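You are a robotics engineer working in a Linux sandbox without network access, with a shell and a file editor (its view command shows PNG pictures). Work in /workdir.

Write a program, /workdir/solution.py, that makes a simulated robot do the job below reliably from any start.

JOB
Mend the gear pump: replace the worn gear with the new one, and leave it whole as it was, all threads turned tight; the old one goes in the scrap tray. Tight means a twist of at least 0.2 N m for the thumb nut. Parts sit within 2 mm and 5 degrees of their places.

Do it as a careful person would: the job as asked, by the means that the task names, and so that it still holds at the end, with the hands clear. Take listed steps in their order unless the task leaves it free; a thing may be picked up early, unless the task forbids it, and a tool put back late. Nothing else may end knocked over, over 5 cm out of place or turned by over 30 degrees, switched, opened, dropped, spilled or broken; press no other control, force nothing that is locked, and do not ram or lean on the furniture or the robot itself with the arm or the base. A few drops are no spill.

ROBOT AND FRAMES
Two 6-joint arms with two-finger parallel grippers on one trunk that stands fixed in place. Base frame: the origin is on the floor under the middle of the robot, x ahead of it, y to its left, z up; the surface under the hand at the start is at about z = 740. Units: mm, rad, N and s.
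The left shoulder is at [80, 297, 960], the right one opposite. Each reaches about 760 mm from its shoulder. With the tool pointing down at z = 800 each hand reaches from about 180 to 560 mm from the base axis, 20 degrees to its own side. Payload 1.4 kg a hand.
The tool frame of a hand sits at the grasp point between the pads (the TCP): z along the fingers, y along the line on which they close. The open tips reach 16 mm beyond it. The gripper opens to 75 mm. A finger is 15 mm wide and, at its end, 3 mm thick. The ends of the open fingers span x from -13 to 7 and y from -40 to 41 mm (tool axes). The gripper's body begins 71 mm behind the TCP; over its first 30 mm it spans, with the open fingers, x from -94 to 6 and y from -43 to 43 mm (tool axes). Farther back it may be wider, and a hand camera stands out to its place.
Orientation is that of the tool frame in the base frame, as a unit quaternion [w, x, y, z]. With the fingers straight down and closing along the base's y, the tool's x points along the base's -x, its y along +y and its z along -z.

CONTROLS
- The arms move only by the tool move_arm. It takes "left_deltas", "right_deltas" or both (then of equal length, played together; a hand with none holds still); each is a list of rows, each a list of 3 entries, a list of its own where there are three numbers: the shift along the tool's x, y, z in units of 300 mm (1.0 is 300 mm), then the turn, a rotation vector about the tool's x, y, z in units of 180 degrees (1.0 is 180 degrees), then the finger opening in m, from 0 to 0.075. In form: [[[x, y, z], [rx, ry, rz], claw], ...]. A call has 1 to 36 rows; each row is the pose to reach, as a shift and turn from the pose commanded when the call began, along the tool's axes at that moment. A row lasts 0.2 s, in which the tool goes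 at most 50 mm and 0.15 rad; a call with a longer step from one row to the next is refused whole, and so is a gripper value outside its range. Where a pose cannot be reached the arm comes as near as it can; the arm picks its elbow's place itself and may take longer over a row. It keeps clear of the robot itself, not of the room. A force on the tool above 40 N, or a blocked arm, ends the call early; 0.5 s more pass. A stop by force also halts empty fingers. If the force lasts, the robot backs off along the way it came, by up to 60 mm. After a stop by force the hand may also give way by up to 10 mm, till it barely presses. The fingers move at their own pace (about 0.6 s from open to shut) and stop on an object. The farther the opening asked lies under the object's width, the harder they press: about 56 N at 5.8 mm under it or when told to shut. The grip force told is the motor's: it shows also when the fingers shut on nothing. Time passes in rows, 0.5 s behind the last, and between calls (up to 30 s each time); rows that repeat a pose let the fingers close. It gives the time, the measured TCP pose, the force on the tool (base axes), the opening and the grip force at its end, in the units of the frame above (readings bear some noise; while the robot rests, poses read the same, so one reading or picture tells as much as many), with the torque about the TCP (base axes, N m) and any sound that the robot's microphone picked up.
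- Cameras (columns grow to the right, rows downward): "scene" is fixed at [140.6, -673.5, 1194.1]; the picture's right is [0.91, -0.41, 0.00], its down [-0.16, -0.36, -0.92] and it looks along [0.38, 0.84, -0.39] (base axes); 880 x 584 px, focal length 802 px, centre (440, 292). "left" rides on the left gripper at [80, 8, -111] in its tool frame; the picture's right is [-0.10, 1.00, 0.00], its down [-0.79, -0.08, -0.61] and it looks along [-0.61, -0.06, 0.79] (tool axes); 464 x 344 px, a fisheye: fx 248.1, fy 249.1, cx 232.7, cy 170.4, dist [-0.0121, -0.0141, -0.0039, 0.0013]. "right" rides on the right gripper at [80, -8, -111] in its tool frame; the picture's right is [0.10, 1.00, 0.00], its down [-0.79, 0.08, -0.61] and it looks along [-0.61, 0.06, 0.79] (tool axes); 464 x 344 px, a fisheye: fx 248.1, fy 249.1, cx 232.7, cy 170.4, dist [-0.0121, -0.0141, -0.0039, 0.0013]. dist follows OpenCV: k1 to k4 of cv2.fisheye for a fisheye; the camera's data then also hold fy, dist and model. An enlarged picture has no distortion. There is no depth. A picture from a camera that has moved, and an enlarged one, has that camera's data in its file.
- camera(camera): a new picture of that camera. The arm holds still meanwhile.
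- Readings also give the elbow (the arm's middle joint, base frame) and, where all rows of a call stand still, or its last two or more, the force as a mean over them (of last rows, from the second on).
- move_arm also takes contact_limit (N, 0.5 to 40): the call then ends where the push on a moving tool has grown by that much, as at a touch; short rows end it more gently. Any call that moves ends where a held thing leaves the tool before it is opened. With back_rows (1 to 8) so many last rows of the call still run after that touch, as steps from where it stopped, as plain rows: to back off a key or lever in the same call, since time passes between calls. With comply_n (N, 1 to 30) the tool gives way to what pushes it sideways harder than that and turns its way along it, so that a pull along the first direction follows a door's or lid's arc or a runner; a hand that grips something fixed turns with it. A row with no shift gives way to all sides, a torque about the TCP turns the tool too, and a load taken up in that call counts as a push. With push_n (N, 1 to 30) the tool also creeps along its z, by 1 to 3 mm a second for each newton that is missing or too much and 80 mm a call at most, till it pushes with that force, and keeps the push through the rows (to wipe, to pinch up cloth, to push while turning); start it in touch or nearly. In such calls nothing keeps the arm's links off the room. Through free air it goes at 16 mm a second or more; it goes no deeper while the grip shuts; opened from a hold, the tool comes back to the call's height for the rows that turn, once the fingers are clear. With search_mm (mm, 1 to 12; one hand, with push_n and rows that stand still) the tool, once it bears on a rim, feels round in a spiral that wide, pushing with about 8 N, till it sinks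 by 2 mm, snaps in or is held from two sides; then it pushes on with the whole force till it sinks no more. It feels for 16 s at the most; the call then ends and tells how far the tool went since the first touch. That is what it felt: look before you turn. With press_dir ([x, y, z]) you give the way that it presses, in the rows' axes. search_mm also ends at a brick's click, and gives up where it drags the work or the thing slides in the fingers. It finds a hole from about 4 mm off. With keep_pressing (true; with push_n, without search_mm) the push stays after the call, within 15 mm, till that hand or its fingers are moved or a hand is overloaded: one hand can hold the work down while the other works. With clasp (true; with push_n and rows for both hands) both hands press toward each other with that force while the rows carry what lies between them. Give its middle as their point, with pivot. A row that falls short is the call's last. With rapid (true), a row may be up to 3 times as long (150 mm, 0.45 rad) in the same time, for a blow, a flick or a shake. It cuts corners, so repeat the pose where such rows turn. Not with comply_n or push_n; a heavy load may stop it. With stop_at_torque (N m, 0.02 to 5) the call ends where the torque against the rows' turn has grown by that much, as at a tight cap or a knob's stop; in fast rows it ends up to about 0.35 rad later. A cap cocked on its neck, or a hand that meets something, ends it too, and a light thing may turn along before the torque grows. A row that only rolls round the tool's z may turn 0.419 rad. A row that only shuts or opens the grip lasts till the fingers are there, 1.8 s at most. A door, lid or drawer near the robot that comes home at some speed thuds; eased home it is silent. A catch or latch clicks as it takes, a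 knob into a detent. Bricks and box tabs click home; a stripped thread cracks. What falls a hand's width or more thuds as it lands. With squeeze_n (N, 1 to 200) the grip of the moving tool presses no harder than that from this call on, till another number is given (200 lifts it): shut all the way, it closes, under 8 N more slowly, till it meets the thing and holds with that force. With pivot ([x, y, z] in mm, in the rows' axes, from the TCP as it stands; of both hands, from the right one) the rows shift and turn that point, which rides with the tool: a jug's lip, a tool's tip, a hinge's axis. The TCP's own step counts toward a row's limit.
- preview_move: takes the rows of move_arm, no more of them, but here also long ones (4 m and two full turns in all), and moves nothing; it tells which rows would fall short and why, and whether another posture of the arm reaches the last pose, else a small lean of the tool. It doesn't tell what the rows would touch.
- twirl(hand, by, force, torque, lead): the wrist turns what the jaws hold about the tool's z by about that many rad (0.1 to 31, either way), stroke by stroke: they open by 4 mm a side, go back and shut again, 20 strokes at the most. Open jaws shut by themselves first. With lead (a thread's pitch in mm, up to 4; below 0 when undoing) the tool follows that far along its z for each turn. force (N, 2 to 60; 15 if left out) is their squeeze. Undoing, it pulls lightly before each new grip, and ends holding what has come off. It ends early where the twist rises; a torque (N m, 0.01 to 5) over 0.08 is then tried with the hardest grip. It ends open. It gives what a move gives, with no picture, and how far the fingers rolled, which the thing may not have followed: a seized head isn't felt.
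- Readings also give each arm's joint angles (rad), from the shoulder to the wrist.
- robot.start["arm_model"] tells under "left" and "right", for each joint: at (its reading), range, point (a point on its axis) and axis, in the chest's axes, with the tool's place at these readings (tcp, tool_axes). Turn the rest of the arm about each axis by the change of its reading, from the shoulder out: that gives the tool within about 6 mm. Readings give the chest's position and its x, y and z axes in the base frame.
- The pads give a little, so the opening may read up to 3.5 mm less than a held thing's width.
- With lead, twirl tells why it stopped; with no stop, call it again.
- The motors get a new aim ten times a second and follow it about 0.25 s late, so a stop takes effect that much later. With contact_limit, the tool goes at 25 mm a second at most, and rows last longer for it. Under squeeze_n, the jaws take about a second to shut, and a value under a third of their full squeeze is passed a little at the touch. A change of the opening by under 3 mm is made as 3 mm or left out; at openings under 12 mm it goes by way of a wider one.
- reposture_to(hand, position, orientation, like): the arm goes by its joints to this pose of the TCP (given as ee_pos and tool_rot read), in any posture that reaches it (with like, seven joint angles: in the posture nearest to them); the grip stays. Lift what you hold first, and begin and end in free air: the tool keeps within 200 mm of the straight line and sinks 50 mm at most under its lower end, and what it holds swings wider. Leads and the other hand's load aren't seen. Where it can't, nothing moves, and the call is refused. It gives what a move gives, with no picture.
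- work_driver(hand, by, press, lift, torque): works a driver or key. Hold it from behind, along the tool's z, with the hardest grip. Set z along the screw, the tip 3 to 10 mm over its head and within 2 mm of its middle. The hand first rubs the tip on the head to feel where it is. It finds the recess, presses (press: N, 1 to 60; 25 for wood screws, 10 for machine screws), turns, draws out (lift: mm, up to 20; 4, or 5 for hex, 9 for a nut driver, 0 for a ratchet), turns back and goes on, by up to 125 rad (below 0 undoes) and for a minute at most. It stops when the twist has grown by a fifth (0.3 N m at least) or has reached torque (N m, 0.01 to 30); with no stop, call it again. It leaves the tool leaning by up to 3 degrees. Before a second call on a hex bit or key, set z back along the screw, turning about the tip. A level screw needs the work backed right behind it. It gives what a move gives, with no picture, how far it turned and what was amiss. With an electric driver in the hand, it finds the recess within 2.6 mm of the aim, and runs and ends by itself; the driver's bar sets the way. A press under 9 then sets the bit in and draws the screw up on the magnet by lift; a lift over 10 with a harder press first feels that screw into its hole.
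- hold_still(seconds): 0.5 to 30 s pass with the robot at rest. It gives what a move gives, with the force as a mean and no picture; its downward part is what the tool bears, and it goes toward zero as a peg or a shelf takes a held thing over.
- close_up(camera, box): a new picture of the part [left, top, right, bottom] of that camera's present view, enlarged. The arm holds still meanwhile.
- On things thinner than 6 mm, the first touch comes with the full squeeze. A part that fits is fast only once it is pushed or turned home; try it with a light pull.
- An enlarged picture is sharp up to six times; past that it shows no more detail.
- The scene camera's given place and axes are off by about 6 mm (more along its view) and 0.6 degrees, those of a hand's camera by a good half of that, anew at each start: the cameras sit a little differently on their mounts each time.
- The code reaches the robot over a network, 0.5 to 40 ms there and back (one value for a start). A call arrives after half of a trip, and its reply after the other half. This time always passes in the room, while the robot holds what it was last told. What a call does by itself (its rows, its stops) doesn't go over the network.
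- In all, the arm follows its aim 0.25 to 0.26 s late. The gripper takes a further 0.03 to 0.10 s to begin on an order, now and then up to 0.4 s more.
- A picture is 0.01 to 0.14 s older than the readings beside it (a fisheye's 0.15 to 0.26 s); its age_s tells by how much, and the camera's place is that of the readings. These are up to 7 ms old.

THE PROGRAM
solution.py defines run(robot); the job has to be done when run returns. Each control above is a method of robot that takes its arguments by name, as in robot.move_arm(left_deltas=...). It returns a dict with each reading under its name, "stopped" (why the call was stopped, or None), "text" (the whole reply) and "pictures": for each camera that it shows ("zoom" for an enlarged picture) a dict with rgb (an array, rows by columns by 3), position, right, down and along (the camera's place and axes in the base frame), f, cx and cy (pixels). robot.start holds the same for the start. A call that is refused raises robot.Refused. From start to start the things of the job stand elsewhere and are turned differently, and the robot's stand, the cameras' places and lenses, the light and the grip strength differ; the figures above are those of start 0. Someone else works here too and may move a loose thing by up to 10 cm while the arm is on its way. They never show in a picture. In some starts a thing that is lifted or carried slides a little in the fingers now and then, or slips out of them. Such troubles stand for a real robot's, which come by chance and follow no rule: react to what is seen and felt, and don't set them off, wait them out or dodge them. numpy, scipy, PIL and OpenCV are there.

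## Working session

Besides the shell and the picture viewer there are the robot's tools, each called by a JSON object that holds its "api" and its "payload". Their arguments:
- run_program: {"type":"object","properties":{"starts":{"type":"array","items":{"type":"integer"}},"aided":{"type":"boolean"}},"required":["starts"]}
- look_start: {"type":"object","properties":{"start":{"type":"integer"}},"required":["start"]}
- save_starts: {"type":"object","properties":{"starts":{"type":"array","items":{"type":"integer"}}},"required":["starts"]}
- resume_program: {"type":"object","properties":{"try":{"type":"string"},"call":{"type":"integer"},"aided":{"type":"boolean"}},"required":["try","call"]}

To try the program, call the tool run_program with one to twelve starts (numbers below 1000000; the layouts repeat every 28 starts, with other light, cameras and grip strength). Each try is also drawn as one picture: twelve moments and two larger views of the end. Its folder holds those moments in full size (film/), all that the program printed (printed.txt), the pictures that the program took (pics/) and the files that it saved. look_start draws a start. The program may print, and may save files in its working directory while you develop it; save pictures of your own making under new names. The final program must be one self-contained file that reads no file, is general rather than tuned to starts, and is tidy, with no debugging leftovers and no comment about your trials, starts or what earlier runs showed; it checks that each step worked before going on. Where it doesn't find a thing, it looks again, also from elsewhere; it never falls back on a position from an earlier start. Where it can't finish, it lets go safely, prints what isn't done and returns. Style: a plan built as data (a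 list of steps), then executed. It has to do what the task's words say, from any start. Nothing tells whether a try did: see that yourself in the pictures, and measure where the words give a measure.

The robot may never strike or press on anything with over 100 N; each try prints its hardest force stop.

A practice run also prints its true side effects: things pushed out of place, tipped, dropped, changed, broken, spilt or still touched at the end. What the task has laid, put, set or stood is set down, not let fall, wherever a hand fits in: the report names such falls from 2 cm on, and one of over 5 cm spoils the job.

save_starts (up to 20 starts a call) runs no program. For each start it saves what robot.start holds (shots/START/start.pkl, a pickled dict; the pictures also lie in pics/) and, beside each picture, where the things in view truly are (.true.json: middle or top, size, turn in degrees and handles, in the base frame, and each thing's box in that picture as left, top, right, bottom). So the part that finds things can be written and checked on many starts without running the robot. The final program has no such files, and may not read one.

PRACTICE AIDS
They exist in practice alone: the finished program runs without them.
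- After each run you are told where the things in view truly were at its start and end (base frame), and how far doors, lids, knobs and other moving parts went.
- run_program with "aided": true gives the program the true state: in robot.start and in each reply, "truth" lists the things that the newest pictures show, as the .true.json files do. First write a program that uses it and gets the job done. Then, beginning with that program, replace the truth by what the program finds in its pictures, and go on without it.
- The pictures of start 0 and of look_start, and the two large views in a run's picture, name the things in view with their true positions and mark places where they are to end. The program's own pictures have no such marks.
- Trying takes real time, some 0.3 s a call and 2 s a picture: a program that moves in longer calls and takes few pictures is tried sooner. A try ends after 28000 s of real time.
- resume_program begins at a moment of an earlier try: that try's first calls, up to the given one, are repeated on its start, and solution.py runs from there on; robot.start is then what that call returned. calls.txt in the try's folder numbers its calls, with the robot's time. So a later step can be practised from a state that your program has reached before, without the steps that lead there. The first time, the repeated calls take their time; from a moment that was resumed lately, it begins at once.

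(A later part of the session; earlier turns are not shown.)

```bash
cd /workdir/dev; sed -n 1,260p job.py
```

```text
# ---------------------------------------------------------------- seeing and carrying

Way = namedtuple("Way", "cost yaw pitch grip goal")
NO_WAY = Way(np.inf, 0, 0, None, None)
EASY_PITCH = np.radians(15)
VANTAGES = [(320, 120), (290, 320), (400, -30), (420, 200), (270, -100), (270, 450), (420, -200), (420, 380)]
LOOKOUTS = [((-50, 0, 150), 0, 15), ((-20, 70, 150), -1.3, 10), ((-20, -70, 150), 1.3, 10), ((60, 0, 180), 0, -5)]
TIPPING, SLOPE = 108, 1.9
COARSE, FINE = (4, 2.5, 1.5, 1, 0.6, 0.35), (2, 1.2, 0.6, 0.35)


class Bench:
    """What is known of the things on the table, and the skills of finding, taking and placing them."""

    def __init__(self, robot):
        self.left, self.right = Arm(robot, "left"), Arm(robot, "right")
        self.pump, self.holder, self.tray = Thing("pump"), Thing("gear holder"), Thing("scrap tray")
        self.new_gear, self.worn_gear, self.sound_gear = Thing("new gear"), Thing("worn gear"), Thing("sound gear")
        self.plate, self.cover = Thing("wear plate", pose([0, 0, PLATE_SEAT])), Thing("cover", pose([0, 0, COVER_SEAT]))
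        self.nuts = [Thing("thumb nut", pose([x, y, NUT_SEAT])) for x, y in STUDS]
        self.things = [self.pump, self.holder, self.tray, self.new_gear, self.worn_gear, self.sound_gear,
                       self.plate, self.cover, *self.nuts]
        self.bare_votes, self.clutter = np.zeros((2, *CELLS.shape[:2]))
        self.update_pump()

    def update_pump(self):
        seated = [thing for thing in self.things if thing.seat is not None]
        self.pump.parts = [(HOUSING, pose())] + [(thing.shape, thing.seat) for thing in seated]
        if self.pump.frame is not None:
            for thing in seated:
                thing.frame, thing.lost = self.pump.frame @ thing.seat, False

    def standing(self, *but):
        """The things that rest at known places."""
        return [thing for thing in self.things if thing.frame is not None and not thing.lost
                and thing not in (self.left.held, self.right.held, *but)]

    def blockers(self, arm, thing):
        """What may hide a thing from the arm's camera."""
        others = [other for other in self.standing(thing) if not (thing is self.pump and other.seat is not None)]
        held = [(arm.held.shape, arm.tool @ arm.hold)] if arm.held else []
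        return arm.fingers() + held + [(other.shape, other.frame) for other in others]

    def sight(self, arm, reach=10, view=None):
        """Corrects the arm from a close picture of its landmark; returns the picture if that worked."""
        mark = self.pump if arm is self.left else self.tray
        if view is None:
            arm.pause()
            view = arm.close_view(mark.cloud(arm.landmark), reach)
        guesses = [arm.landmark @ upright((0, 0, 0), yaw) for yaw in ((-0.08, 0, 0.08) if reach > 20 else (0,))]
        fit = search([view], mark.parts, guesses, reach, (8, 8, 8, 4, 4, 4), self.blockers(arm, mark), 2,
                     widths=COARSE if reach > 10 else FINE)
        before = arm.tool; shot('sight', view, mark.parts, fit, self.blockers(arm, mark))  #DEV
        if fit.score < 0.42 or fit.count < 80:
            log(f'  sight FAILED {fit.score:.2f} {fit.count}')  #DEV
            return self.sight(arm, 25, view) if reach < 25 else None
        arm.anchor(fit)
        log(f'  sight {fit.score:.2f} {fit.count} corr', dd(difference(arm.tool, before)))  #DEV
        mark.frame = arm.landmark
        self.update_pump()
        return view.seen_from(arm.tool @ arm.mount)

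    def recognise(self, arm, thing, guesses, reach):
        """Takes a close picture around the guessed frames; if it shows the thing, notes where."""
        view = arm.close_view(np.vstack([thing.cloud(guess) for guess in guesses]), reach + 4)
        blockers = self.blockers(arm, thing)
        tilt = 4 if arm.landmark is None else 1.5
        spread = (10, 10, 3, 8, 8, 10) if tilt_of(guesses[-1]) > 15 else (10, 10, 2 * tilt, tilt, tilt, 8)
        fit = search([view], thing.parts, guesses, reach, spread, blockers, max(1.5, reach / 14),
                     min(4 + len(guesses) // 8, 14), (2.5, 1.2, 0.6, 0.35) if thing.round else COARSE)
        whole = len(visible_edges(view, thing.parts, fit.frame, ())[0])
        found = fit.score > (0.5 if thing.round or thing.lost else 0.4) and fit.count > max(50, 0.55 * whole)
        shot(thing.name, view, thing.parts, fit, blockers)  #DEV
        log(f'  look {thing.name} {found} {fit.score:.2f} {fit.count}/{whole} at', fit.frame[:3, 3], f'tilt {tilt_of(fit.frame):.0f} yaw {np.degrees(yaw_of(fit.frame)):.0f}')  #DEV
        if found:
            if thing.frame is not None and not thing.round and abs(wrap(yaw_of(fit.frame) - yaw_of(thing.frame))) > np.pi / 2:
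                fit.frame = fit.frame @ upright((0, 0, 0), np.pi)
            thing.frame, thing.lost = fit.frame, False
        return found

    def look(self, arm, thing, reach=14):
        """Looks closely at a thing where it is thought to be."""
        if thing.seat is not None:
            return self.sight(arm) is not None
        if thing.astray:
            pump_seen = self.sight(arm) is not None
            return self.recognise(arm, thing, [thing.frame], 6) or pump_seen
        arm.pause()
        point = [*apply(thing.frame, thing.shape.centre)[:2], TABLE]
        return self.recognise(arm, thing, [thing.frame], reach) or self.recognise(arm, thing, list(thing.poses(point)), 25)

    def scan(self, arm, vantage, wanted):
        """Looks over the table from a high place, notes where it is bare, and looks for the lost things."""
        self.travel(arm, arm.within_reach(tool_pose([*vantage, TABLE + 240], 0, np.radians(10))), 75)
        arm.pause()
        view = arm.wide_view()
        hand = hand_clouds(arm.tool, arm.width)
        if arm.landmark is not None:
            tint = from_above(view, tints(view, hand + [thing.cloud(thing.frame) for thing in self.standing()]), 0)
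            self.bare_votes += (tint[..., 3] > 0.9) * np.where(looks_bare(tint), 1, -0.7)
        for thing in wanted:
            if thing.lost:
                tint = tints(view, hand + [other.cloud(other.frame) for other in self.standing(self.tray)])
                for point in likely_places(view, tint, thing.kind):
                    if self.recognise(arm, thing, list(thing.poses(point)), 20 + thing.shape.radius / 5):
                        break

    def find(self, arm, thing):
        """Looks for a thing from one place after another, first near where it was last seen, then with the other arm."""
        def scans(by, vantages):
            return [functools.partial(self.scan, by, vantage, [thing]) for vantage in vantages]

        other = self.left if arm is self.right else self.right
        looks, later = (scans(by, [(x, y * by.sign) for x, y in VANTAGES]) for by in (arm, other))
        if thing.frame is not None:
            last, pump = apply(thing.frame, thing.shape.centre), self.pump.frame[:3, 3]
            near = scans(arm, [last[:2] + off for off in ((-70, 0), (-110, 110), (-110, -110), (30, 0))])
            at_pump, at_last = (functools.partial(self.find_fallen, thing, point) for point in (pump, last))
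            if thing.kind.weight == 0:
                looks = near + looks
            elif thing.astray and np.linalg.norm((last - pump)[:2]) < 110:
                looks = [at_pump] + near + looks
            else:
                looks = near + [at_last] + looks + [at_pump]
        thing.lost, thing.astray = True, False
        for look in looks + later:
            look()
            if not thing.lost:
                self.clutter = np.minimum(self.clutter, SLOPE * np.maximum(self.room_beside([thing]) - 15, 0))
                return
        raise Trouble(f"the {thing.name} was not found")

    def find_fallen(self, thing, about):
        """Looks from several sides for a thing that may lie on or against something else."""
        about, views, heeded = np.array([*about[:2], TABLE]), [], []
        arm = self.left if about[1] > -60 else self.right
        for off, yaw, pitch in LOOKOUTS:
            self.travel(arm, arm.within_reach(tool_pose(about + off, yaw, np.radians(pitch))), 75)
            if arm.landmark is not None:
                self.sight(arm)
            views.insert(0, arm.close_view(box_points(about - [55, 80, 0], about + [55, 80, 70], (2, 2, 2)), 20 + thing.shape.radius))
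            heeded.insert(0, self.unexplained(views[0], thing, hand_clouds(arm.tool, arm.width)))
        fit = self.fit_fallen(thing, about, views, heeded)
        log(f'  fallen {thing.name} {fit.score:.2f} {fit.count} at', apply(fit.frame, thing.shape.centre), f'tilt {tilt_of(fit.frame):.0f}'); [shot(f'fallen{k}', v, thing.parts, fit, self.blockers(arm, thing)[2:]) for k, v in enumerate(views)]  #DEV
        if fit.score > (0.42 if thing.round else 0.27) or self.recognise(arm, thing, [fit.frame], 8):
            thing.frame, thing.lost, thing.astray = fit.frame, False, True

    def unexplained(self, view, thing, hand):
        """A view in which only those edges count that may be the lost thing's."""
        tint = tints(view, hand)
        weights = np.ones(tint.shape[:2]) if thing.kind.tint is GREY else ndimage.maximum_filter(colour_match(tint, thing.kind), 9)
        pixels = np.stack(np.meshgrid(np.arange(tint.shape[1]), np.arange(tint.shape[0])), -1)
        cells = (view.at_height(pixels, TABLE) - CELLS[0, 0])[..., :2] / CELL
        weights *= ndimage.map_coordinates(ndimage.maximum_filter(self.clutter, 9), cells.T, order=0, mode="nearest").T == 0
        points, tangents = visible_edges(view, [(other.shape, other.frame) for other in self.standing()], pose(), ())
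        for start, end in zip(*(np.int32(view.project(points + way * tangents)) for way in (-1.7, 1.7))):
            cv2.line(weights, start, end, 0.15, 3)
        return view.heeding(cv2.GaussianBlur(np.float32(weights * tint[..., 3]), (0, 0), 1.5))

    def may_rest(self, thing, frame, shifts):
        """At which shifts of frame the thing is close by another thing, and not inside it or the table."""
        rim = thing.cloud(frame) + shifts[:, None]
        core = (rim + apply(frame, thing.shape.centre) + shifts[:, None]) / 2
        inside, near = np.zeros(core.shape[:2], bool), np.zeros(len(shifts), bool)
        for other in self.standing(thing):
            if np.linalg.norm(other.frame[:3, 3] - frame[:3, 3]) < other.shape.radius + 120:
                back = inverse(other.frame)
                inside |= other.shape.contains(apply(back, core))
                gaps = other.shape.distance(apply(back, rim.reshape(-1, 3))).reshape(len(shifts), -1)
                near |= gaps.min(1) < (50 if thing.round else 20)
        return near & (rim[..., 2].min(1) > TABLE - 8) & (inside.mean(1) < 0.3)

    def fit_fallen(self, thing, about, views, heeded):
        """The best fit in any posture: places found in the first view are followed along its rays in the others."""
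        centre, step = thing.shape.centre, 3 if thing.round else 5
        guesses = [pose(about + 45 * UP - axes @ centre, axes) for axes in thing.tumbles()]
        starts = [item for guess in guesses for item in best_shifts(heeded[0], thing.parts, guess, 120, (), step, 80)]
        placed = []
        for _, frame in sorted(starts, key=lambda item: -item[0])[:400]:
            shifts = np.outer(np.arange(-48, 49, 3), unit(apply(frame, centre) - views[0].eye))
            scores = sum(shift_scores(view, thing.parts, frame, shifts, (), step, 80) for view in heeded)
            scores *= self.may_rest(thing, frame, shifts)
            placed.append((scores.max(), shifted(frame, shifts[scores.argmax()])))
        frames = [frame for _, frame in sorted(placed, key=lambda item: -item[0])[:16]]
        if thing.shape is GEAR:
            frames += [frame @ pose([0, 0, 42], turn([np.pi, 0, 0])) for frame in frames]
        blockers = [(other.shape, other.frame) for other in self.standing()]
        fits = [align(views, thing.parts, frame, frame, (8, 8, 8, 10, 10, 10), blockers, COARSE) for frame in frames]
        return max(fits, key=lambda fit: fit.score * self.may_rest(thing, fit.frame, np.zeros((1, 3)))[0])

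    def check_grip(self, arm, view=None):
        """Measures how the held thing sits in the fingers."""
        thing = arm.held
        if view is None:
            arm.pause()
            view = arm.close_view(thing.cloud(arm.tool @ arm.hold), 10)
        view, blockers = view.seen_from(arm.mount), fingers(arm.width)
        point = arm.hold[:3, :3].T @ (arm.lever - arm.hold[:3, 3])
        for tips, slides in (((0,), (0, 4)), (range(-30, 31, 6), (0, 5, 10))):
            guesses = [nudged(arm.hold, np.r_[0, 0, slide, 0, np.radians(tip), 0], point) for tip in tips for slide in slides]
            if thing.kind.shape is GEAR:
                guesses = [guess @ upright((0, 0, 0), yaw) for guess in guesses for yaw in np.radians([-10, 0, 10])]
            fit = search([view], thing.parts, guesses, 4 + len(tips) // 2, (3, 1.5, 3, 2, 5, 4), blockers, 1, 3 + len(tips) // 2, FINE)
            shot('held', view, thing.parts, fit, blockers)  #DEV
            log(f'  held {thing.name} {fit.score:.2f} {fit.count} moved', dd(difference(fit.frame, arm.hold)), f'tilt {tilt_of(arm.tool @ fit.frame):.1f} w {arm.width:.1f}')  #DEV
            if fit.score > 0.5:
                change = difference(fit.frame, arm.hold)
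                slight = np.linalg.norm(change[:3]) + 30 * np.linalg.norm(change[3:]) < 2.5
                arm.hold = displaced(arm.hold, change / 2) if slight and arm.hold_seen else fit.frame
                arm.hold_seen = True
                return

    def clearance(self, tool, opening, arm=None):
        """The least gap from the hand, with what the arm holds, to the table and the things on it."""
        own = hand_points(opening)
        points, margins = apply(tool, own), 0.07 * (16 - own[:, 2])
        if arm and arm.held:
            cloud = arm.held.cloud(tool @ arm.hold)
            points, margins = np.vstack([points, cloud]), np.r_[margins, np.zeros(len(cloud))]
        heights = ndimage.map_coordinates(self.clutter, ((points - CELLS[0, 0])[:, :2] / CELL).T, order=1, mode="nearest")
        gaps = points[:, 2] - TABLE - heights
        for thing in self.standing():
            if np.linalg.norm(thing.frame[:3, 3] - tool[:3, 3]) < thing.shape.radius + 200:
                gaps = np.minimum(gaps, thing.shape.distance(apply(inverse(thing.frame), points)))
        return (gaps - margins).min()

    def room_beside(self, things):
        """How far each cell of the table lies from these things."""
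        room = np.full(CELLS.shape[:2], np.inf)
        for thing in things:
            middle = apply(thing.frame, thing.shape.centre)
            local = apply(inverse(upright(middle, yaw_of(thing.frame))), CELLS)[..., :2]
            half = thing.shape.radius * 0.8 if thing.round else thing.shape.box[1, :2] + 20 * (thing is self.pump)
            room = np.minimum(room, np.linalg.norm(np.maximum(np.abs(local) - half, 0), axis=-1))
        return room

    def room_to_roll(self):
        """How far each cell lies from the table's front edge."""
        rows = np.mean(self.bare_votes > 0, 1)
        return CELLS[..., 0] - CELLS[np.argmax(rows > rows.max() / 2), 0, 0]

    def note_clutter(self):
        """Takes all else that stands beside and behind the pump for a steep hill, to be kept clear of."""
        other = (self.bare_votes < 0) & (self.room_beside(self.standing()) > 20) & (CELLS[..., 0] > self.pump.frame[0, 3])
        other = cv2.morphologyEx(other.astype(np.uint8), cv2.MORPH_CLOSE, np.ones((7, 7), np.uint8))
        self.clutter = np.minimum(SLOPE * CELL * np.maximum(ndimage.distance_transform_edt(other) - 2, 0), 200)

    def park(self, arm):
        if not arm.parked:
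            self.travel(arm, tool_pose([270, 380 * arm.sign, TABLE + 240], 0, EASY_PITCH), 75)
            arm.parked = True

    def travel(self, arm, target, opening=None):
        """Goes to target over what lies on the way; a held thing is carried no higher than it has to be."""
        other = self.right if arm is self.left else self.left
        if target[1, 3] * arm.sign < 370:
            self.park(other)
        arm.parked, start = False, arm.aim
```

```bash
cd /workdir/dev; sed -n 260,480p job.py
```

```text
        arm.parked, start = False, arm.aim
        width, gap = opening or arm.width, 14 if arm.held else 24
        way = [start, *arm.way(start, target, 20)]
        heights = np.array([frame[2, 3] for frame in way])
        levels = np.full(len(way), heights.min()) if arm.held else heights.copy()
        for index, frame in enumerate(way):
            while levels[index] < TABLE + 240:
                lack = gap - self.clearance(raised(frame, levels[index] - heights[index]), width, arm)
                if lack <= 0:
                    break
                levels[index] += max(lack, 3)
        apart = np.abs(np.subtract.outer(range(len(way)), range(len(way))))
        levels[[0, -1]] = np.maximum(levels, heights)[[0, -1]]
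        levels = (levels - (24 if arm.held else 6) * np.maximum(apart - 1, 0)).max(1)
        way = [raised(frame, rise) for frame, rise in zip(way, levels - heights)]
        if levels[0] > heights[0] + 1:
            arm.move(way[0], pace=12)
        arm.move(*way[1:], target, opening=opening, pace=32)

    def strain(self, arm, thing, tool, hover):
        """How awkward it is to have the hand at a thing in this pose; infinite if it can't be had."""
        slack = min(arm.slack(tool), arm.slack(raised(tool, hover))) - 2 * thing.kind.weight
        gap = self.clearance(tool, thing.opening()) if slack > 1 else -1
        if gap < 0:
            return np.inf
        pitch = -np.arcsin(np.clip(tool[2, 0], -1, 1))
        sideways = arm.heading(tool) - arm.bearing(tool[:3, 3])
        return 12 / slack + 2 / (gap + 1) + 0.2 * sideways ** 2 + 3 * (pitch - np.radians(10)) ** 2

    def grasps(self, arm, thing, pitches=range(-35, 50, 5)):
        """The ways in which the arm can take a thing by the best grip that there is room for, the easiest first."""
        for thing.grip in thing.grips():
            found = {}
            for pitch in np.radians(pitches):
                for yaw in np.radians(range(0, 360, 15)):
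                    tool = thing.grasp(yaw, pitch)
                    key = (round(arm.heading(tool), 3), pitch)
                    if key not in found:
                        found[key] = Way(self.strain(arm, thing, tool, 35), *key, thing.grip, None)
            if any(way.cost < np.inf for way in found.values()):
                return sorted(way for way in found.values() if way.cost < np.inf)
        return []

    def best_goal(self, arm, thing, hold, place, frame):
        """The easiest pose of the tool that has the thing, held so, at its place."""
        best, back = (np.inf, None), inverse(hold)
        for spin in np.radians(range(0, 360, 15 if place.period < np.pi else 360)):
            goal = place.frame_for(thing, upright((0, 0, 0), spin) @ frame) @ back
            best = min(best, (self.strain(arm, thing, goal, place.hover), goal), key=lambda item: item[0])
        return best

    def best_way(self, arm, thing, place, grasps):
        best, tried = NO_WAY, set()
        was_lost, thing.lost = thing.lost, True
        for way in grasps:
            key = way.pitch if thing.round and tilt_of(thing.frame) < 15 else way
            if way.cost < best.cost and key not in tried:
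                tried.add(key)
                thing.grip = way.grip
                hold = inverse(thing.grasp(way.yaw, way.pitch)) @ thing.frame
                cost, goal = self.best_goal(arm, thing, hold, place, thing.frame)
                if way.cost + cost < best.cost:
                    best = way._replace(cost=way.cost + cost, goal=goal)
        thing.lost = was_lost
        return best

    def free_spots(self, thing, arms, count=4):
        """Bare places with room for a thing, in easy reach of the arms and near the pump."""
        room = ndimage.distance_transform_edt(np.pad(self.bare_votes > 0, 1))[1:-1, 1:-1] * CELL
        room = np.minimum(room, self.room_beside(self.standing(thing)))
        need = thing.shape.radius + (30 if thing.shape is GEAR else 18)
        near = self.pump.frame[:3, 3] + [-70, 150 if arms == {self.left} else -150, 0]
        cost = np.linalg.norm(CELLS - near, axis=-1) + 12 * np.maximum(need - room, 0)
        for arm in arms:
            cost += 3 * np.maximum(np.abs(np.linalg.norm((CELLS - arm.base)[..., :2], axis=-1) - 360) - 60, 0)
        if thing.round:
            cost += 1.5 * np.maximum(130 - self.room_to_roll(), 0)
        cost[room < need - 16] = np.inf
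        spots = []
        while len(spots) < count and cost.min() < np.inf:
            spots.append(CELLS.reshape(-1, 3)[cost.argmin()])
            cost[np.linalg.norm(CELLS - spots[-1], axis=-1) < 50] = np.inf
        return spots

    def take(self, arm, thing, way):
        """Closes the hand on a thing after a look from just above it, and takes over its weight."""
        thing.grip = way.grip
        opening = thing.opening()
        roomy = self.clearance(thing.grasp(way.yaw, way.pitch, 20), 75) > 4
        self.travel(arm, thing.grasp(way.yaw, way.pitch, 40), 75 if roomy else opening)
        for rise in (20, 0):
            before = thing.frame
            if not self.look(arm, thing, 26 if rise else 10):
                thing.lost = thing.seat is None
                raise Trouble(f"the {thing.name} was not seen where it had been")
            moved = np.linalg.norm(apply(thing.frame, thing.shape.centre) - apply(before, thing.shape.centre))
            if moved > (35 if rise else 12) or thing.frame[:3, 2] @ before[:3, 2] < 0.9:
                raise Trouble(f"the {thing.name} has moved")
            if not rise:
                arm.settle(thing.grasp(way.yaw, way.pitch, 18), opening=opening, within=2.5, height=4)
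            arm.settle(thing.grasp(way.yaw, way.pitch, rise), pace=8, within=1.2 if not rise else 3, height=1 if not rise else 4)
        self.close_on(arm, thing)
        self.lift(arm)

    def close_on(self, arm, thing):
        height, width = thing.grip.height, thing.grip.width
        arm.grip(0)
        log(f'  closed on {thing.name} w {arm.width:.1f} F', arm.force, arm.torque)  #DEV
        if not width - 4 < arm.width < width + 3:
            arm.grip(thing.opening())
            raise Trouble(f"the fingers missed the {thing.name}")
        hold = inverse(arm.tool) @ thing.frame
        arm.lever = apply(hold, [0, 0, height]) * [1, 0, 1]
        arm.hold = shifted(hold, arm.lever - apply(hold, [0, 0, height]))
        arm.held, arm.held_width, arm.hold_seen = thing, arm.width, False

    def lift(self, arm):
        """Raises the held thing clear of its seat or of the table."""
        thing, start = arm.held, arm.tool
        arm.t0 = _R[0].t  #DEV
        arm.goal = arm.read
        arm.exert(*np.outer([0.5, 1], thing.kind.weight * UP))
        arm.move(raised(start, 16), pace=4)
        log('  lifted', dd(difference(arm.tool, start)), arm.force)  #DEV
        if arm.tool[2, 3] < start[2, 3] + 3:
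            self.let_go(arm)
            raise Trouble(f"the {thing.name} did not come up")
        arm.settle(raised(start, 12 + (thing.kind.entry + 4 if thing.seat is not None or thing.astray else 8)), pace=4, within=3, height=4)
        thing.seat, thing.astray = None, False
        self.update_pump()

    def let_go(self, arm):
        thing = arm.held
        arm.relax()
        thing.frame, arm.held = arm.tool @ arm.hold, None
        arm.grip(arm.width + thing.grip.play)
        self.update_pump()

    def goal_at(self, arm, place, rough):
        return place.frame_for(arm.held, rough @ arm.hold) @ inverse(arm.hold)

    def set_down(self, arm, spot, rough):
        """Lowers the held thing till the top bears it, and lets go."""
        thing = arm.held
        self.travel(arm, raised(self.goal_at(arm, spot, rough), 22))
        self.check_grip(arm)
        goal = self.goal_at(arm, spot, rough)
        arm.settle(raised(goal, 7), within=2.5, pace=8)
        arm.move(goal, pace=3)
        arm.exert(*np.outer(np.linspace(thing.kind.weight, -1.2, 4)[1:], UP))
        log('  down', dd(difference(arm.tool, goal)), arm.force)  #DEV
        if arm.tool[2, 3] > goal[2, 3] + 12:
            self.bare_votes[np.linalg.norm((CELLS - spot.point)[..., :2], axis=-1) < thing.shape.radius] = -1
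            arm.exert(thing.kind.weight * UP)
            raise Trouble(f"something lies where the {thing.name} was to go")
        self.let_go(arm)
        thing.frame = spot.frame_for(thing, thing.frame)

    def put_aside(self, arm):
        thing = arm.held
        for point in self.free_spots(thing, {arm}, 8):
            spot = Spot(point, min(thing.kind.rests, key=lambda rest: abs(rest - tilt_of(arm.tool @ arm.hold))))
            cost, goal = self.best_goal(arm, thing, arm.hold, spot, arm.tool @ arm.hold)
            if cost < 5:
                return self.set_down(arm, spot, goal)
        raise Trouble(f"there is no free place for the {thing.name}")

    def make_ready(self, arm):
        """Before the right arm works it takes its bearings from the tray, which may have been moved."""
        if arm is self.right and arm.parked:
            self.find(arm, self.tray)
            arm.set_landmark(self.tray.frame)
            for off, yaw in (((-90, 50, 170), -0.5), ((-70, -40, 150), 0.5)):
                self.sight(arm, 14)
                self.travel(arm, arm.within_reach(tool_pose(self.tray.frame[:3, 3] + off, yaw, EASY_PITCH)), 75)
            if self.sight(arm, 14) is None:
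                raise Trouble("the scrap tray was not seen well")

    def pass_on(self, thing, arm):
        """Moves a thing to a free place within the arm's reach, as near upright as one grasp allows; tells if it could."""
        tilt, options = tilt_of(thing.frame), []
        rests = [rest for rest in thing.kind.rests if rest < tilt + 10] + [TIPPING] * int(tilt > 150)
        for carrier in (self.left, self.right) if thing.seat is None else (self.left,):
            grasps = self.grasps(carrier, thing)
            for point in self.free_spots(thing, {carrier, arm}) if grasps else []:
                for spot in (Spot(point, rest) for rest in rests):
                    way = self.best_way(carrier, thing, spot, grasps)
                    options.append((way.cost + spot.tilt / 8 + 3 * (carrier is not arm), carrier, spot, way))
        cost, carrier, spot, way = min(options, key=lambda option: option[0], default=(np.inf, 0, 0, 0))
        if cost == np.inf:
            return False
        log(f'  relay {thing.name} by {carrier.side} to', spot.point, spot.tilt, f'cost {way.cost:.2f}', np.degrees([way.yaw, way.pitch]), tuple(way.grip)[1:], 'goal pitch', -np.degrees(np.arcsin(way.goal[2, 0])).round())  #DEV
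        self.make_ready(carrier)
        self.take(carrier, thing, way)
        self.set_down(carrier, spot, way.goal)
        self.travel(carrier, carrier.within_reach(tool_pose(spot.point + 110 * UP, carrier.bearing(spot.point), EASY_PITCH)), 75)
        if not self.look(carrier, thing):
            self.find(carrier, thing)
        return True

    def bring_near(self, arm, thing, place, pitches=range(-35, 50, 5)):
        """Sets a thing upright and passes it on by way of the table, till the arm can take it to place."""
        for count in range(7):
            way = self.best_way(arm, thing, place, self.grasps(arm, thing, pitches)) if tilt_of(thing.frame) < 15 else NO_WAY
            log(f'  direct {thing.name} cost {way.cost:.2f}', np.degrees([way.yaw, way.pitch]))  #DEV
            if way.cost < 3 + 2 * count or not self.pass_on(thing, arm):
                break
        else:
            way = NO_WAY
        if way is NO_WAY:
            raise Trouble(f"neither arm can bring the {thing.name} to its place")
        return way
```

```bash
cd /workdir/dev; cat steps.py
```

```text
# ---------------------------------------------------------------- the job

THREAD, HEAD, TIGHT = 6.0, 19.5, 0.45


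class Job(Bench):
    """The steps of the repair. Each can be begun anew from whatever state a trouble has left."""

    def ready_hands(self):
        for arm in (self.right, self.left):
            self.park(arm)
            for yaw in (0.5, -0.5, 0):
                arm.pause()
                if arm.calibrate():
                    break
                arm.move(tool_pose(arm.aim[:3, 3], yaw, EASY_PITCH))

    def over_pump(self, off, yaw, reach=10):
        arm = self.left
        self.travel(arm, arm.within_reach(tool_pose(self.pump.frame[:3, 3] + off, yaw, EASY_PITCH)), 75)
        return self.sight(arm, reach)

    def find_pump(self):
        arm = self.left
        arm.landmark, self.pump.lost = None, True
        for vantage in VANTAGES:
            self.scan(arm, vantage, [self.holder, self.pump])
            if not self.pump.lost:
                break
        else:
            raise Trouble("the pump was not found")
        self.holder.lost = True
        arm.set_landmark(self.pump.frame)
        self.sight(arm, 30)
        views = [self.over_pump(off, yaw, 14) for off, yaw in
                 (((-50, 0, 170), 0), ((-40, 70, 140), -1.1), ((-40, -70, 140), 0.9), ((-30, 0, 130), 0))]
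        if sum(view is not None for view in views) < 3:
            raise Trouble("the pump was not seen well")

    def survey(self):
        wanted = [self.tray, self.holder, self.new_gear]
        x, y = self.pump.frame[:2, 3]
        for count, vantage in enumerate([(x - 170, y + 200), (x - 170, y), (x - 170, y - 200), (x - 70, y - 260)] + VANTAGES):
            self.scan(self.left, vantage, wanted)
            if count >= 3 and not any(thing.lost for thing in wanted):
                break
        for thing in (self.tray, self.new_gear):
            if thing.lost:
                self.find(self.right, thing)
        self.note_clutter()
        Image.fromarray(np.uint8(np.dstack([self.clutter, (self.bare_votes > 0) * 120, self.clutter * 0]))[::-1, ::-1]).save('map.png')  #DEV

    def lay_out_new_gear(self):
        self.bring_near(self.left, self.new_gear, Seat(self.pump, pose([0, 0, 75]), 0), range(0, 30, 5))

    def sweep(self, stud):
        """The pitch, and the least and greatest yaw, with which the left hand can turn the nut on a stud."""
        arm, head, best = self.left, apply(self.pump.frame, [*stud, NUT_SEAT + HEAD]), (0, None)
        yaws = arm.bearing(head) + np.radians(np.arange(-130, 131, 5))
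        for pitch in np.radians([15, 20, 25, 30]):
            fits = [min(arm.slack(tool_pose(head + rise * UP, yaw, pitch, 9.5)) for rise in (-5, 30)) > 7 for yaw in yaws]
            runs, count = ndimage.label(fits)
            for run in range(1, count + 1):
                if np.sum(runs == run) > best[0] + 6:
                    best = np.sum(runs == run), (pitch, *yaws[runs == run][[0, -1]])
        if best[1] is None:
            raise Trouble("a thumb nut is out of reach")
        return best[1]

    def stroke(self, nut, pitch, start, end, **options):
        """Turns the held nut from one yaw to another, following the thread; returns why it stopped early, if it did."""
        arm, rise = self.left, (end - start) / (2 * np.pi)
        stopped = arm.move(nut.grasp(end, pitch, rise), depth=9.5, **options)
        nut.seat = raised(nut.seat, (arm.heading(arm.tool) - start) / (2 * np.pi))
        self.update_pump()
        return stopped

    def grip_nut(self, nut, yaw, pitch):
        arm, nut.grip = self.left, NUT_GRIPS[0]
        self.travel(arm, nut.grasp(yaw, pitch, 32), 75)
        if self.sight(arm) is None:
            raise Trouble("the pump was not seen well")
        arm.settle(nut.grasp(yaw, pitch, 18), opening=36, within=2.5, height=4)
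        arm.settle(nut.grasp(yaw, pitch), pace=8, height=1.2)
        self.close_on(arm, nut)

    def regrip(self, nut, yaw, pitch):
        arm = self.left
        arm.held, arm.effort = None, np.zeros(3)
        arm.grip(36)
        arm.settle(nut.grasp(yaw, pitch), depth=9.5, within=3.5, height=2.5)
        self.close_on(arm, nut)

    def unscrew(self, index):
        arm, nut = self.left, self.nuts[index]
        if nut.seat is not None:
            pitch, low, high = self.sweep(STUDS[index])
            log('sweep', np.degrees([pitch, low, high]))  #DEV
            self.grip_nut(nut, low, pitch)
            for _ in range(int(2.2 * THREAD * 2 * np.pi / (high - low))):
                start = arm.tool
                arm.effort = 3.5 * UP * (nut.seat[2, 3] > NUT_SEAT + THREAD / 2)
                self.stroke(nut, pitch, low, high)
                log(f'  stroke z {nut.seat[2, 3]:.1f} rose {arm.tool[2, 3] - start[2, 3]:.1f}', dd(difference(arm.tool, arm.aim)), arm.force, arm.torque)  #DEV
                if arm.tool[2, 3] - start[2, 3] > 5:
                    break
                nut.seat[2, 3] = min(nut.seat[2, 3], NUT_SEAT + THREAD)
                self.regrip(nut, low, pitch)
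            else:
                raise Trouble("a thumb nut does not come off")
            arm.effort = nut.kind.weight * UP
            arm.settle(nut.grasp(high, pitch, 18), pace=4, within=3, height=4)
            nut.seat = None
            self.update_pump()
            self.put_aside(arm)

    def lift_off(self, name, side):
        """Moves a part from the pump to where the arm on that side can fetch it."""
        thing = getattr(self, name)
        if thing.seat is not None and not self.pass_on(thing, getattr(self, side)):
            raise Trouble(f"the {thing.name} can't be moved aside")

    def gear_in(self, view, bore):
        """The fit of the gear in a bore, in the pump's frame, and how brown the gear's face is."""
        blockers = self.left.fingers() + [(HOUSING, self.pump.frame)]
        guesses = [self.pump.frame @ upright([*bore, GEAR_SEAT], yaw) for yaw in np.radians(range(0, 30, 5))]
        fit = search([view], self.worn_gear.parts, guesses, 1, (0.6, 0.6, 0.6, 1, 1, 6), blockers, 1, 6, (1, 0.6, 0.35))
        face = apply(self.pump.frame, np.c_[arc(*bore, 12), np.full(36, PLATE_SEAT)])
        red, _, blue = np.log(np.median(sample(view.rgb, view.project(face)[None])[0], 0) + 8.0)
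        shot(f'bore{bore[1]}', view, self.worn_gear.parts, fit, blockers)  #DEV
        log(f'  bore {bore} {fit.score:.2f} {fit.count} phase {np.degrees(yaw_of(inverse(self.pump.frame) @ fit.frame)):.1f} brown {red - blue:.2f}')  #DEV
        return upright([*bore, GEAR_SEAT], yaw_of(inverse(self.pump.frame) @ fit.frame)), fit.score, red - blue

    def views_of_gears(self):
        for off, yaw in (((-20, 0, 120), 0), ((10, 0, 110), 0.3), ((0, 30, 120), -1.0), ((0, -30, 120), 1.0)):
            view = self.over_pump(off, yaw)
            if view is not None:
                yield view

    def tell_gears_apart(self):
        for view in self.views_of_gears():
            sound, worn = sorted((self.gear_in(view, bore) for bore in BORES), key=lambda gear: gear[2])
            if worn[2] - sound[2] > 0.15 and min(worn[1], sound[1]) > 0.4:
                self.worn_gear.seat, self.sound_gear.seat = worn[0], sound[0]
                return self.update_pump()
        raise Trouble("the worn gear can't be told from the sound one")

    def in_tray(self):
        gear = self.worn_gear
        local = apply(inverse(self.tray.frame) @ gear.frame, GEAR.centre)
        return not gear.lost and np.all(np.abs(local) < [60, 45, 34])

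    def scrap_worn_gear(self):
        arm, gear = self.right, self.worn_gear
        self.make_ready(arm)
        if not self.in_tray():
            way = self.bring_near(arm, gear, Spot(self.tray.frame[:3, 3] + 4 * UP))
            self.make_ready(arm)
            self.take(arm, gear, way)
            self.travel(arm, raised(way.goal, 50))
            if self.sight(arm, 25) is None:
                raise Trouble("the scrap tray has moved")
            self.set_down(arm, Spot(self.tray.frame[:3, 3] + 4 * UP), way.goal)
            self.travel(arm, arm.within_reach(raised(arm.aim, 70)), 75)
            gear.lost = not self.look(arm, gear)
        if not self.in_tray():
            raise Trouble("the worn gear is not seen in the scrap tray")

    def height_over(self, seat):
        arm = self.left
        return (arm.tool @ arm.hold)[2, 3] - seat.point[2]

    def line_up(self, seat, rough):
        """Brings the held thing just over its seat by sight; returns the tool's pose for the thing seated."""
        arm, entry = self.left, self.left.held.kind.entry
        for count in range(5):
            self.sight(arm)
            self.check_grip(arm)
            goal = self.goal_at(arm, seat, rough)
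            miss = difference(seat.frame_for(arm.held, arm.tool @ arm.hold), arm.tool @ arm.hold)
            log('  line up', dd(miss))  #DEV
            off = np.linalg.norm(miss[:2]) + 25 * abs(miss[5])
            if count == 4 or (off < 0.7 + 0.2 * count and np.linalg.norm(miss[3:5]) < 0.03 and -miss[2] < entry + 6):
                return goal
            if off > 3:
                arm.settle(raised(goal, max(-miss[2], entry + 4)), pace=6)
            arm.settle(raised(goal, entry + 3.5), pace=6, within=0.6, height=1.2)

    def slide_in(self, seat, goal, end):
        """Lowers the held thing in short steps, against its drift, and stirs it where it catches; tells if it got down."""
        arm, kind = self.left, self.left.held.kind
        stalls, push = 0, 0.0
        while stalls < 9 and self.height_over(seat) > end + 1.5:
            height = self.height_over(seat)
            entered = height < kind.entry - 2.5
            if entered:
                goal = shifted(goal, (arm.tool[:3, 3] - goal[:3, 3]) * [0.5, 0.5, 0])
            arm.goal = arm.read_for(raised(goal, max(end, height - (4 if entered else 2))))
            stir = arc(0, 0, 0.25 * stalls)[::4] * (-1) ** stalls if stalls > 2 else []
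            arm.exert(*[[x, y, kind.weight - push] for x, y in [*stir, (0, 0), (0, 0)]])
            miss = difference(arm.goal, arm.read)
            arm.trim += miss * [0.5, 0.5, 0, 0.5, 0.5, 0.5] * (not entered)
            sank = height - self.height_over(seat)
            log(f'  slide stalls {stalls} push {push:.1f} height {self.height_over(seat):.1f}', dd(-miss), arm.force)  #DEV
            stalls += sank < 0.7
            push = min(push + 0.5, 1.5 + entered) if sank < 0.7 else max(push - 0.3 * (sank > 3), 0)
        return self.height_over(seat) <= end + 1.5

    def insert(self, seat, rough, end):
        """Lets the held thing slide into its seat, down to the height end over it."""
        arm, thing = self.left, self.left.held
        self.travel(arm, raised(self.goal_at(arm, seat, rough), seat.hover))
        for _ in range(6):
            goal = self.line_up(seat, rough)
            trim = arm.trim.copy()
            if self.slide_in(seat, goal, end):
                return
            arm.trim, arm.effort = trim, thing.kind.weight * UP
            arm.settle(raised(goal, thing.kind.entry + 6), pace=4, within=2, height=3)
        raise Trouble(f"the {thing.name} does not go into its place")

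    def check_seat(self, thing, local):
        """Looks whether a part lies in the pump as it should."""
        thing.seat = local
        self.update_pump()
        for off, yaw in (((-50, 0, 110), 0), ((-40, 50, 110), -0.9), ((-40, -50, 110), 0.9)):
            view = self.over_pump(off, yaw)
            if view is not None:
                guesses = [self.pump.frame @ raised(local, rise) for rise in (0, 4, 9, 15, 22)]
                blockers = self.blockers(self.left, thing)
                fit = search([view], thing.parts, guesses, 2, (0.7, 0.7, 3, 2, 2, 4), blockers, 1, 8, FINE)
                shot('seated', view, thing.parts, fit, blockers)  #DEV
                fit.frame = inverse(self.pump.frame) @ fit.frame
                log(f'  seated {thing.name} {fit.score:.2f} {fit.count}', dd(difference(fit.frame, local)))  #DEV
                if fit.score > 0.42 and abs(fit.frame[2, 3] - local[2, 3]) < 2 and tilt_of(fit.frame) < 3:
                    return
        thing.seat, thing.lost, thing.astray = None, True, True
        self.update_pump()
        raise Trouble(f"the {thing.name} does not lie as it should")

    def fit_part(self, thing, local, period):
        arm, seat = self.left, Seat(self.pump, local, period)
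        way = self.bring_near(arm, thing, seat, range(0, 35, 5))
        self.take(arm, thing, way)
        self.insert(seat, way.goal, 0)
        arm.exert(-2 * UP)
        log(f'  home {self.height_over(seat):.1f}')  #DEV
        self.let_go(arm)
        self.check_seat(thing, local)

    def fit_new_gear(self):
        for view in self.views_of_gears():
            seat, score, _ = self.gear_in(view, self.sound_gear.seat[:2, 3])
            if score > 0.4:
                self.sound_gear.seat = seat
                break
        sound = self.sound_gear.seat
        self.fit_part(self.new_gear, upright([0, -sound[1, 3], GEAR_SEAT], np.pi / 12 - yaw_of(sound)), np.pi / 6)

    def put_back(self, name, height):
        self.fit_part(getattr(self, name), pose([0, 0, height]), 2 * np.pi)

    def has_caught(self):
        """Tries the held nut with a light pull."""
        arm = self.left
        before = arm.tool[2, 3]
        arm.exert(3.5 * UP, 3.5 * UP)
        rise = arm.tool[2, 3] - before
        log(f'  pull rose {rise:.1f}')  #DEV
        if rise > 3.5:
            arm.exert(*np.outer([2, 1, 0, -1, -2, -2.5], UP))
        else:
            arm.exert(np.zeros(3))
        return rise <= 3.5

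    def start_nut(self, index):
        """Sets a nut on its stud and turns it till its thread has caught."""
        arm, nut = self.left, self.nuts[index]
        pitch, low, high = self.sweep(STUDS[index])
        seat = Seat(self.pump, pose([*STUDS[index], NUT_SEAT]), 0)
        self.take(arm, nut, self.bring_near(arm, nut, seat, [np.degrees(pitch)]))
        self.insert(seat, tool_pose(seat.point + HEAD * UP, high, pitch, 9.5), THREAD)
        for _ in range(4):
            nut.seat, arm.effort = raised(seat.local, THREAD), -2.5 * UP
            self.update_pump()
            self.stroke(nut, pitch, high, low, stop_at_torque=0.25)
            if self.has_caught():
                return self.regrip(nut, high, pitch)
            if self.height_over(seat) > THREAD + 3:
                break
            self.regrip(nut, high, pitch)
        nut.seat = None
        self.update_pump()
        raise Trouble("the thread of a thumb nut does not catch")

    def screw_on(self, index):
        """Runs a nut down its stud till it meets the cover."""
        arm, nut = self.left, self.nuts[index]
        pitch, low, high = self.sweep(STUDS[index])
        if nut.seat is None:
            self.start_nut(index)
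        else:
            self.grip_nut(nut, high, pitch)
        stops = 0
        while nut.seat[2, 3] > NUT_SEAT - 3:
            arm.effort = -2 * UP
            stops = stops + 1 if self.stroke(nut, pitch, high, low, stop_at_torque=0.25) else 0
            log(f'  stroke z {nut.seat[2, 3]:.1f} tool {arm.tool[2, 3]:.1f}', dd(difference(arm.tool, arm.aim)), arm.force, arm.torque, stops)  #DEV
            if stops and nut.seat[2, 3] < NUT_SEAT + 0.4 * stops + 0.1:
                self.let_go(arm)
                nut.seat[2, 3] = NUT_SEAT
                return self.update_pump()
            if stops == 3:
                break
            self.regrip(nut, high, pitch)
        self.let_go(arm)
        nut.seat[2, 3] = NUT_SEAT + THREAD / 3
        self.unscrew(index)
        raise Trouble("a thumb nut does not run down as it should")

    def tighten(self, index):
        """Turns a nut on in small steps, till the twist is well over what is asked for, friction of the joints included."""
        arm, nut = self.left, self.nuts[index]
        pitch, low, high = self.sweep(STUDS[index])
        first = min(high, (low + high) / 2 + 0.7)
        self.grip_nut(nut, first, pitch)
        for _ in range(4):
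            yaw, twists = first, [0, 0]
            while yaw > max(low + 0.1, first - 2):
                yaw -= np.clip(TIGHT - twists[-1], 0.15, 0.4) / 2.5
                arm.move(nut.grasp(yaw, pitch), depth=9.5)
                lag = arm.heading(arm.tool) - yaw
                twists.append((arm.torque[2] + 10 * lag) / 2)
                log(f'  twist {np.degrees(first - yaw):.0f} {twists[-1]:.2f} lag {np.degrees(lag):.1f}', arm.torque, arm.force, arm.width)  #DEV
                if min(twists[-2:]) > TIGHT:
                    return self.let_go(arm)
            self.regrip(nut, first, pitch)
        raise Trouble("a thumb nut does not get tight")

    def clear_hands(self):
        for arm in (self.left, self.right):
            self.park(arm)

    def empty_hands(self):
        for arm in (self.left, self.right):
            if arm.held and arm.held.seat is not None:
                self.let_go(arm)
            elif arm.held:
                self.put_aside(arm)

    def recover(self):
        """Brings things back in order after a trouble: the hands empty, and each loose part known and on the table."""
        self.empty_hands()
        for thing in (self.new_gear, self.worn_gear, self.plate, self.cover, *self.nuts):
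            if thing.frame is not None and (thing.lost or thing.astray):
                self.find(self.left if thing.frame[1, 3] > -60 else self.right, thing)
                scrapped = thing is self.worn_gear and self.in_tray()
                if thing.astray and not scrapped and not self.pass_on(thing, self.left):
                    raise Trouble(f"the {thing.name} lies where it can't be gripped")
                thing.astray = False


CROSSWISE = (0, 2, 1, 3)
PLAN = [
    ("get the hands ready", Job.ready_hands),
    ("find the pump", Job.find_pump),
    ("find the new gear, the tray and free places", Job.survey),
    ("stand the new gear up within reach", Job.lay_out_new_gear),
    *[(f"take off thumb nut {index + 1}", Job.unscrew, index) for index in range(4)],
    ("take off the cover", Job.lift_off, "cover", "left"),
    ("take off the wear plate", Job.lift_off, "plate", "left"),
    ("tell the worn gear from the sound one", Job.tell_gears_apart),
    ("take out the worn gear", Job.lift_off, "worn_gear", "right"),
    ("put the worn gear in the scrap tray", Job.scrap_worn_gear),
    ("fit the new gear", Job.fit_new_gear),
    ("put the wear plate back", Job.put_back, "plate", PLATE_SEAT),
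    ("put the cover back", Job.put_back, "cover", COVER_SEAT),
    *[(f"screw on thumb nut {index + 1}", Job.screw_on, index) for index in CROSSWISE],
    *[(f"tighten thumb nut {index + 1}", Job.tighten, index) for index in CROSSWISE],
    ("take the hands clear", Job.clear_hands),
]
```

```bash
cd /workdir/dev; cat main.py devrun.py dbg.py log.py build.sh show.sh stats.py offjob.py ed.py
```

```text
TRIES = 6


def carry_out(job, robot, label, action, *args):
    """Tries a step of the plan till it has worked; tells if it did."""
    for _ in range(TRIES):
        try:
            job.recover()
            action(job, *args)
            return True
        except (Trouble, robot.Refused, ValueError, cv2.error) as trouble:
            log('TROUBLE', trouble); isinstance(trouble, Trouble) or log(__import__('traceback').format_exc())  #DEV
            print(f"While trying to {label}: {trouble}.")
    return False


def run(robot):
    robot = Counting(robot)  #DEV
    job = Job(robot)
    for index, step in enumerate(PLAN):
        mark(job, index); log('STEP', index, step[0], 'call', _R[0].n, 't', _R[0].t)  #DEV
        if not carry_out(job, robot, *step):
            for leave in (job.empty_hands, job.clear_hands):
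                try:
                    leave()
                except (Trouble, robot.Refused) as trouble:
                    print(f"While leaving off: {trouble}.")
            print("Not done:", "; ".join(step[0] for step in PLAN[index:]))
            return
    print("The pump is mended, and the worn gear is in the scrap tray.")

_STEP=[0];_DROPS={}
def play(job, first, last):
    for index in range(first, last):
        mark(job, index); log('STEP', index, PLAN[index][0], 'call', _R[0].n, 't', _R[0].t); _STEP[0]=index
        if not carry_out(job, _R[0], *PLAN[index]):
            print('FAILED at', index); return
    mark(job, last)
_send=Arm.send
def _dropping(self, commands, opening=None, **options):
    thing=self.held;when=_DROPS.get(_STEP[0])
    if thing is not None and when is not None and thing.seat is None:
        if not hasattr(thing,'t1') or thing.t1[0]!=_STEP[0]: thing.t1=(_STEP[0],0)
        rows=thing.t1[1];thing.t1=(_STEP[0],rows+len(commands))
        if rows+len(commands)>when:
            del _DROPS[_STEP[0]];k=max(1,when-rows)
            _send(self,commands[:k],opening,**options);self.held=None
            _send(self,commands[k-1:k],min(75,self.width+14));_send(self,commands[k-1:k],0);self.held=thing
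            self.check_hold()
    return _send(self,commands,opening,**options)
Arm.send=_dropping
def upgrade(job):
    for t in job.things:
        t.astray=getattr(t,'astray',False)
        if not isinstance(getattr(t,'grip',None),tuple): t.grip=t.kind.grips[0]
    if job.clutter.shape!=CELLS.shape[:2]: job.clutter,job.bare_votes=(np.pad(a,((0,0),(50,10))) for a in (job.clutter,job.bare_votes))
    return job
from PIL import Image
def overlay(view,parts,frame,blockers=(),up=2,color=(255,0,255)):
    im=cv2.resize(view.rgb,None,fx=up,fy=up,interpolation=cv2.INTER_CUBIC)
    p,t=visible_edges(view,parts,frame,blockers)
    for u,v in view.project(apply(frame,p))*up: cv2.circle(im,(int(u*8-4),int(v*8-4)),8,color,-1,cv2.LINE_AA,3)
    return im
def tile(ims,out='/tmp/m.png',cols=3,w=None):
    if w: ims=[cv2.resize(i,(w,int(w*i.shape[0]/i.shape[1])),interpolation=cv2.INTER_AREA) for i in ims]
    H=max(i.shape[0] for i in ims);W=max(i.shape[1] for i in ims)
    M=np.zeros((H*((len(ims)+cols-1)//cols),W*min(cols,len(ims)),3),np.uint8)
    for k,i in enumerate(ims): M[k//cols*H:k//cols*H+i.shape[0],k%cols*W:k%cols*W+i.shape[1]]=i
    Image.fromarray(M).save(out)
def given(pic):
    u,_,v=np.linalg.svd(np.array([pic['right'],pic['down'],pic['along']]).T)
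    return pose(pic['position'],u@v)
np.set_printoptions(precision=2,suppress=True,linewidth=200)

import time,pickle,os,sys
_log=open('log.txt','w');_R=[None];_N=[0]
def log(*a): print(*a,file=_log,flush=True)
def short(r): return ' | '.join(l for l in r['text'].split('\n') if not l.startswith(('left_','right_','chest','t:')) and 'joints allow' not in l)
def dd(d): return np.r_[d[:3],np.degrees(d[3:])].round(1)
def shot(tag,view,parts,fit,blockers=()):
    _N[0]+=1;n=f'{_R[0].n if _R[0] else 0:04d}_{tag.replace(" ","")}'
    os.makedirs('o',exist_ok=True)
    Image.fromarray(overlay(view,parts,fit.frame,blockers,up=1)).save(f'o/{n}.jpg',quality=88)
    pickle.dump(dict(jpg=cv2.imencode('.jpg',view.rgb,[cv2.IMWRITE_JPEG_QUALITY,95])[1],focal=view.focal,middle=view.middle,dist=view.dist,place=view.place,frame=fit.frame,
        parts=[(_name(s),p) for s,p in parts],blockers=[(_name(s),p) for s,p in blockers]),open(f'o/{n}.pkl','wb'))
def _shapes(): return dict(HOUSING=HOUSING,PLATE=PLATE,COVER=COVER,NUT=NUT,GEAR=GEAR,TRAY=TRAY,HOLDER=HOLDER,F0=FINGERS[-1],F1=FINGERS[1])
def _name(s): return next(k for k,v in _shapes().items() if v is s)
class Counting:
    def __init__(s,robot,n=0): s.r=robot;s.n=n;s.start=robot.start;s.Refused=robot.Refused;s.last=robot.start;s.t=0;_R[0]=s
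    def __getattr__(s,name):
        if name.startswith('__'): raise AttributeError(name)
        f=getattr(s.r,name)
        def g(**k):
            s.last=f(**k);s.n+=1;s.t=s.last.get('t') or s.t;return s.last
        return g
class _P(pickle.Pickler):
    def persistent_id(s,o):
        if isinstance(o,Shape): return 'S'+_name(o)
        if isinstance(o,Kind): return 'K'+next(k for k,v in KINDS.items() if v is o)
        if isinstance(o,Counting): return 'R'
        if isinstance(o,type) and o.__name__ in ('Job','Arm','Thing','Seat','Spot','Way','Grip'): return 'C'+o.__name__
class _U(pickle.Unpickler):
    def persistent_load(s,k): return _R[0] if k=='R' else _shapes()[k[1:]] if k[0]=='S' else KINDS[k[1:]] if k[0]=='K' else globals()[k[1:]]
def mark(job,index):
    n=_R[0].n;_P(open(f'state{n}.pkl','wb')).dump((job,index));log(f'MARK call {n} t {_R[0].t} next step {index}')
def restore(robot,run,n):
    Counting(robot,n);return _U(open(f'/workdir/runs/{run}/state{n}.pkl','rb')).load()
#!/bin/bash
cd /workdir/dev; cat geo.py shapes.py vision.py arm.py things.py dbg.py log.py "$@" > ../solution.py
#!/bin/bash
# show.sh RUNDIR FROMSTEP [pattern to drop]
awk -v s="STEP $2 " 'index($0,s)==1{f=1} f' /workdir/runs/$1/log.txt | grep -v "${3:-settle\|MARK}" | cut -c1-${4:-170}
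import sys,glob,re
for d in sorted(glob.glob(f'/workdir/runs/{sys.argv[1]}_*'),key=lambda s:int(s.split('start')[-1])):
    out=[];step=None;C={}
    for l in open(d+'/log.txt'):
        if l.startswith('STEP'): step=int(l.split()[1]);continue
        k=None
        if 'sight FAILED' in l: k='sightfail'
        elif 'settle' in l and 'False' in l: k='unsettled'
        elif 'out of reach' in l: k='reach'
        elif 'look' in l and 'False' in l and step>2: k='lookfail'
        elif 'slide stalls 8' in l: k='stall8'
        elif 'relay' in l: k='relay'
        elif l.startswith('TROUBLE'): k='T:'+l[8:50].strip()
        elif 'left the tool' in l: k='slip'
        elif 'pull rose' in l and float(l.split()[-1])>2: k='pull'+l.split()[-1]
        elif '  held' in l and float(re.search(r' (\d\.\d\d) ',l).group(1))<0.52: k='heldfail'
        elif 'torque grew' in l: k='tq'
        if k: C.setdefault(k,[]).append(step)
    if C.get('tq')==[16,17,18,19]: del C['tq']
    print(d.split('/')[-1], '; '.join(f'{k} '+','.join(f'{s}'+(f'x{v.count(s)}' if v.count(s)>1 else '') for s in sorted(set(v))) for k,v in C.items()))
import os
os.chdir('/tmp')
for _f in ('geo','shapes','vision','arm','things','dbg','log','job','steps','main','devrun'): exec(open('/workdir/dev/'+_f+'.py').read())
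class Fake:
    start={};Refused=Exception
def state(run,n): return upgrade(restore(Fake(),run,n)[0])
def sub(f,*pairs):
    p='/workdir/dev/'+f;s=open(p).read()
    for a,b in zip(pairs[::2],pairs[1::2]):
        assert s.count(a)==1,(f,s.count(a),a)
        s=s.replace(a,b)
    open(p,'w').write(s)
def between(f,a,b,new):
    p='/workdir/dev/'+f;s=open(p).read();assert s.count(a)==1,(f,s.count(a),a);i=s.index(a);j=s.index(b,i+1) if b else len(s)
    open(p,'w').write(s[:i]+new+s[j:])
```

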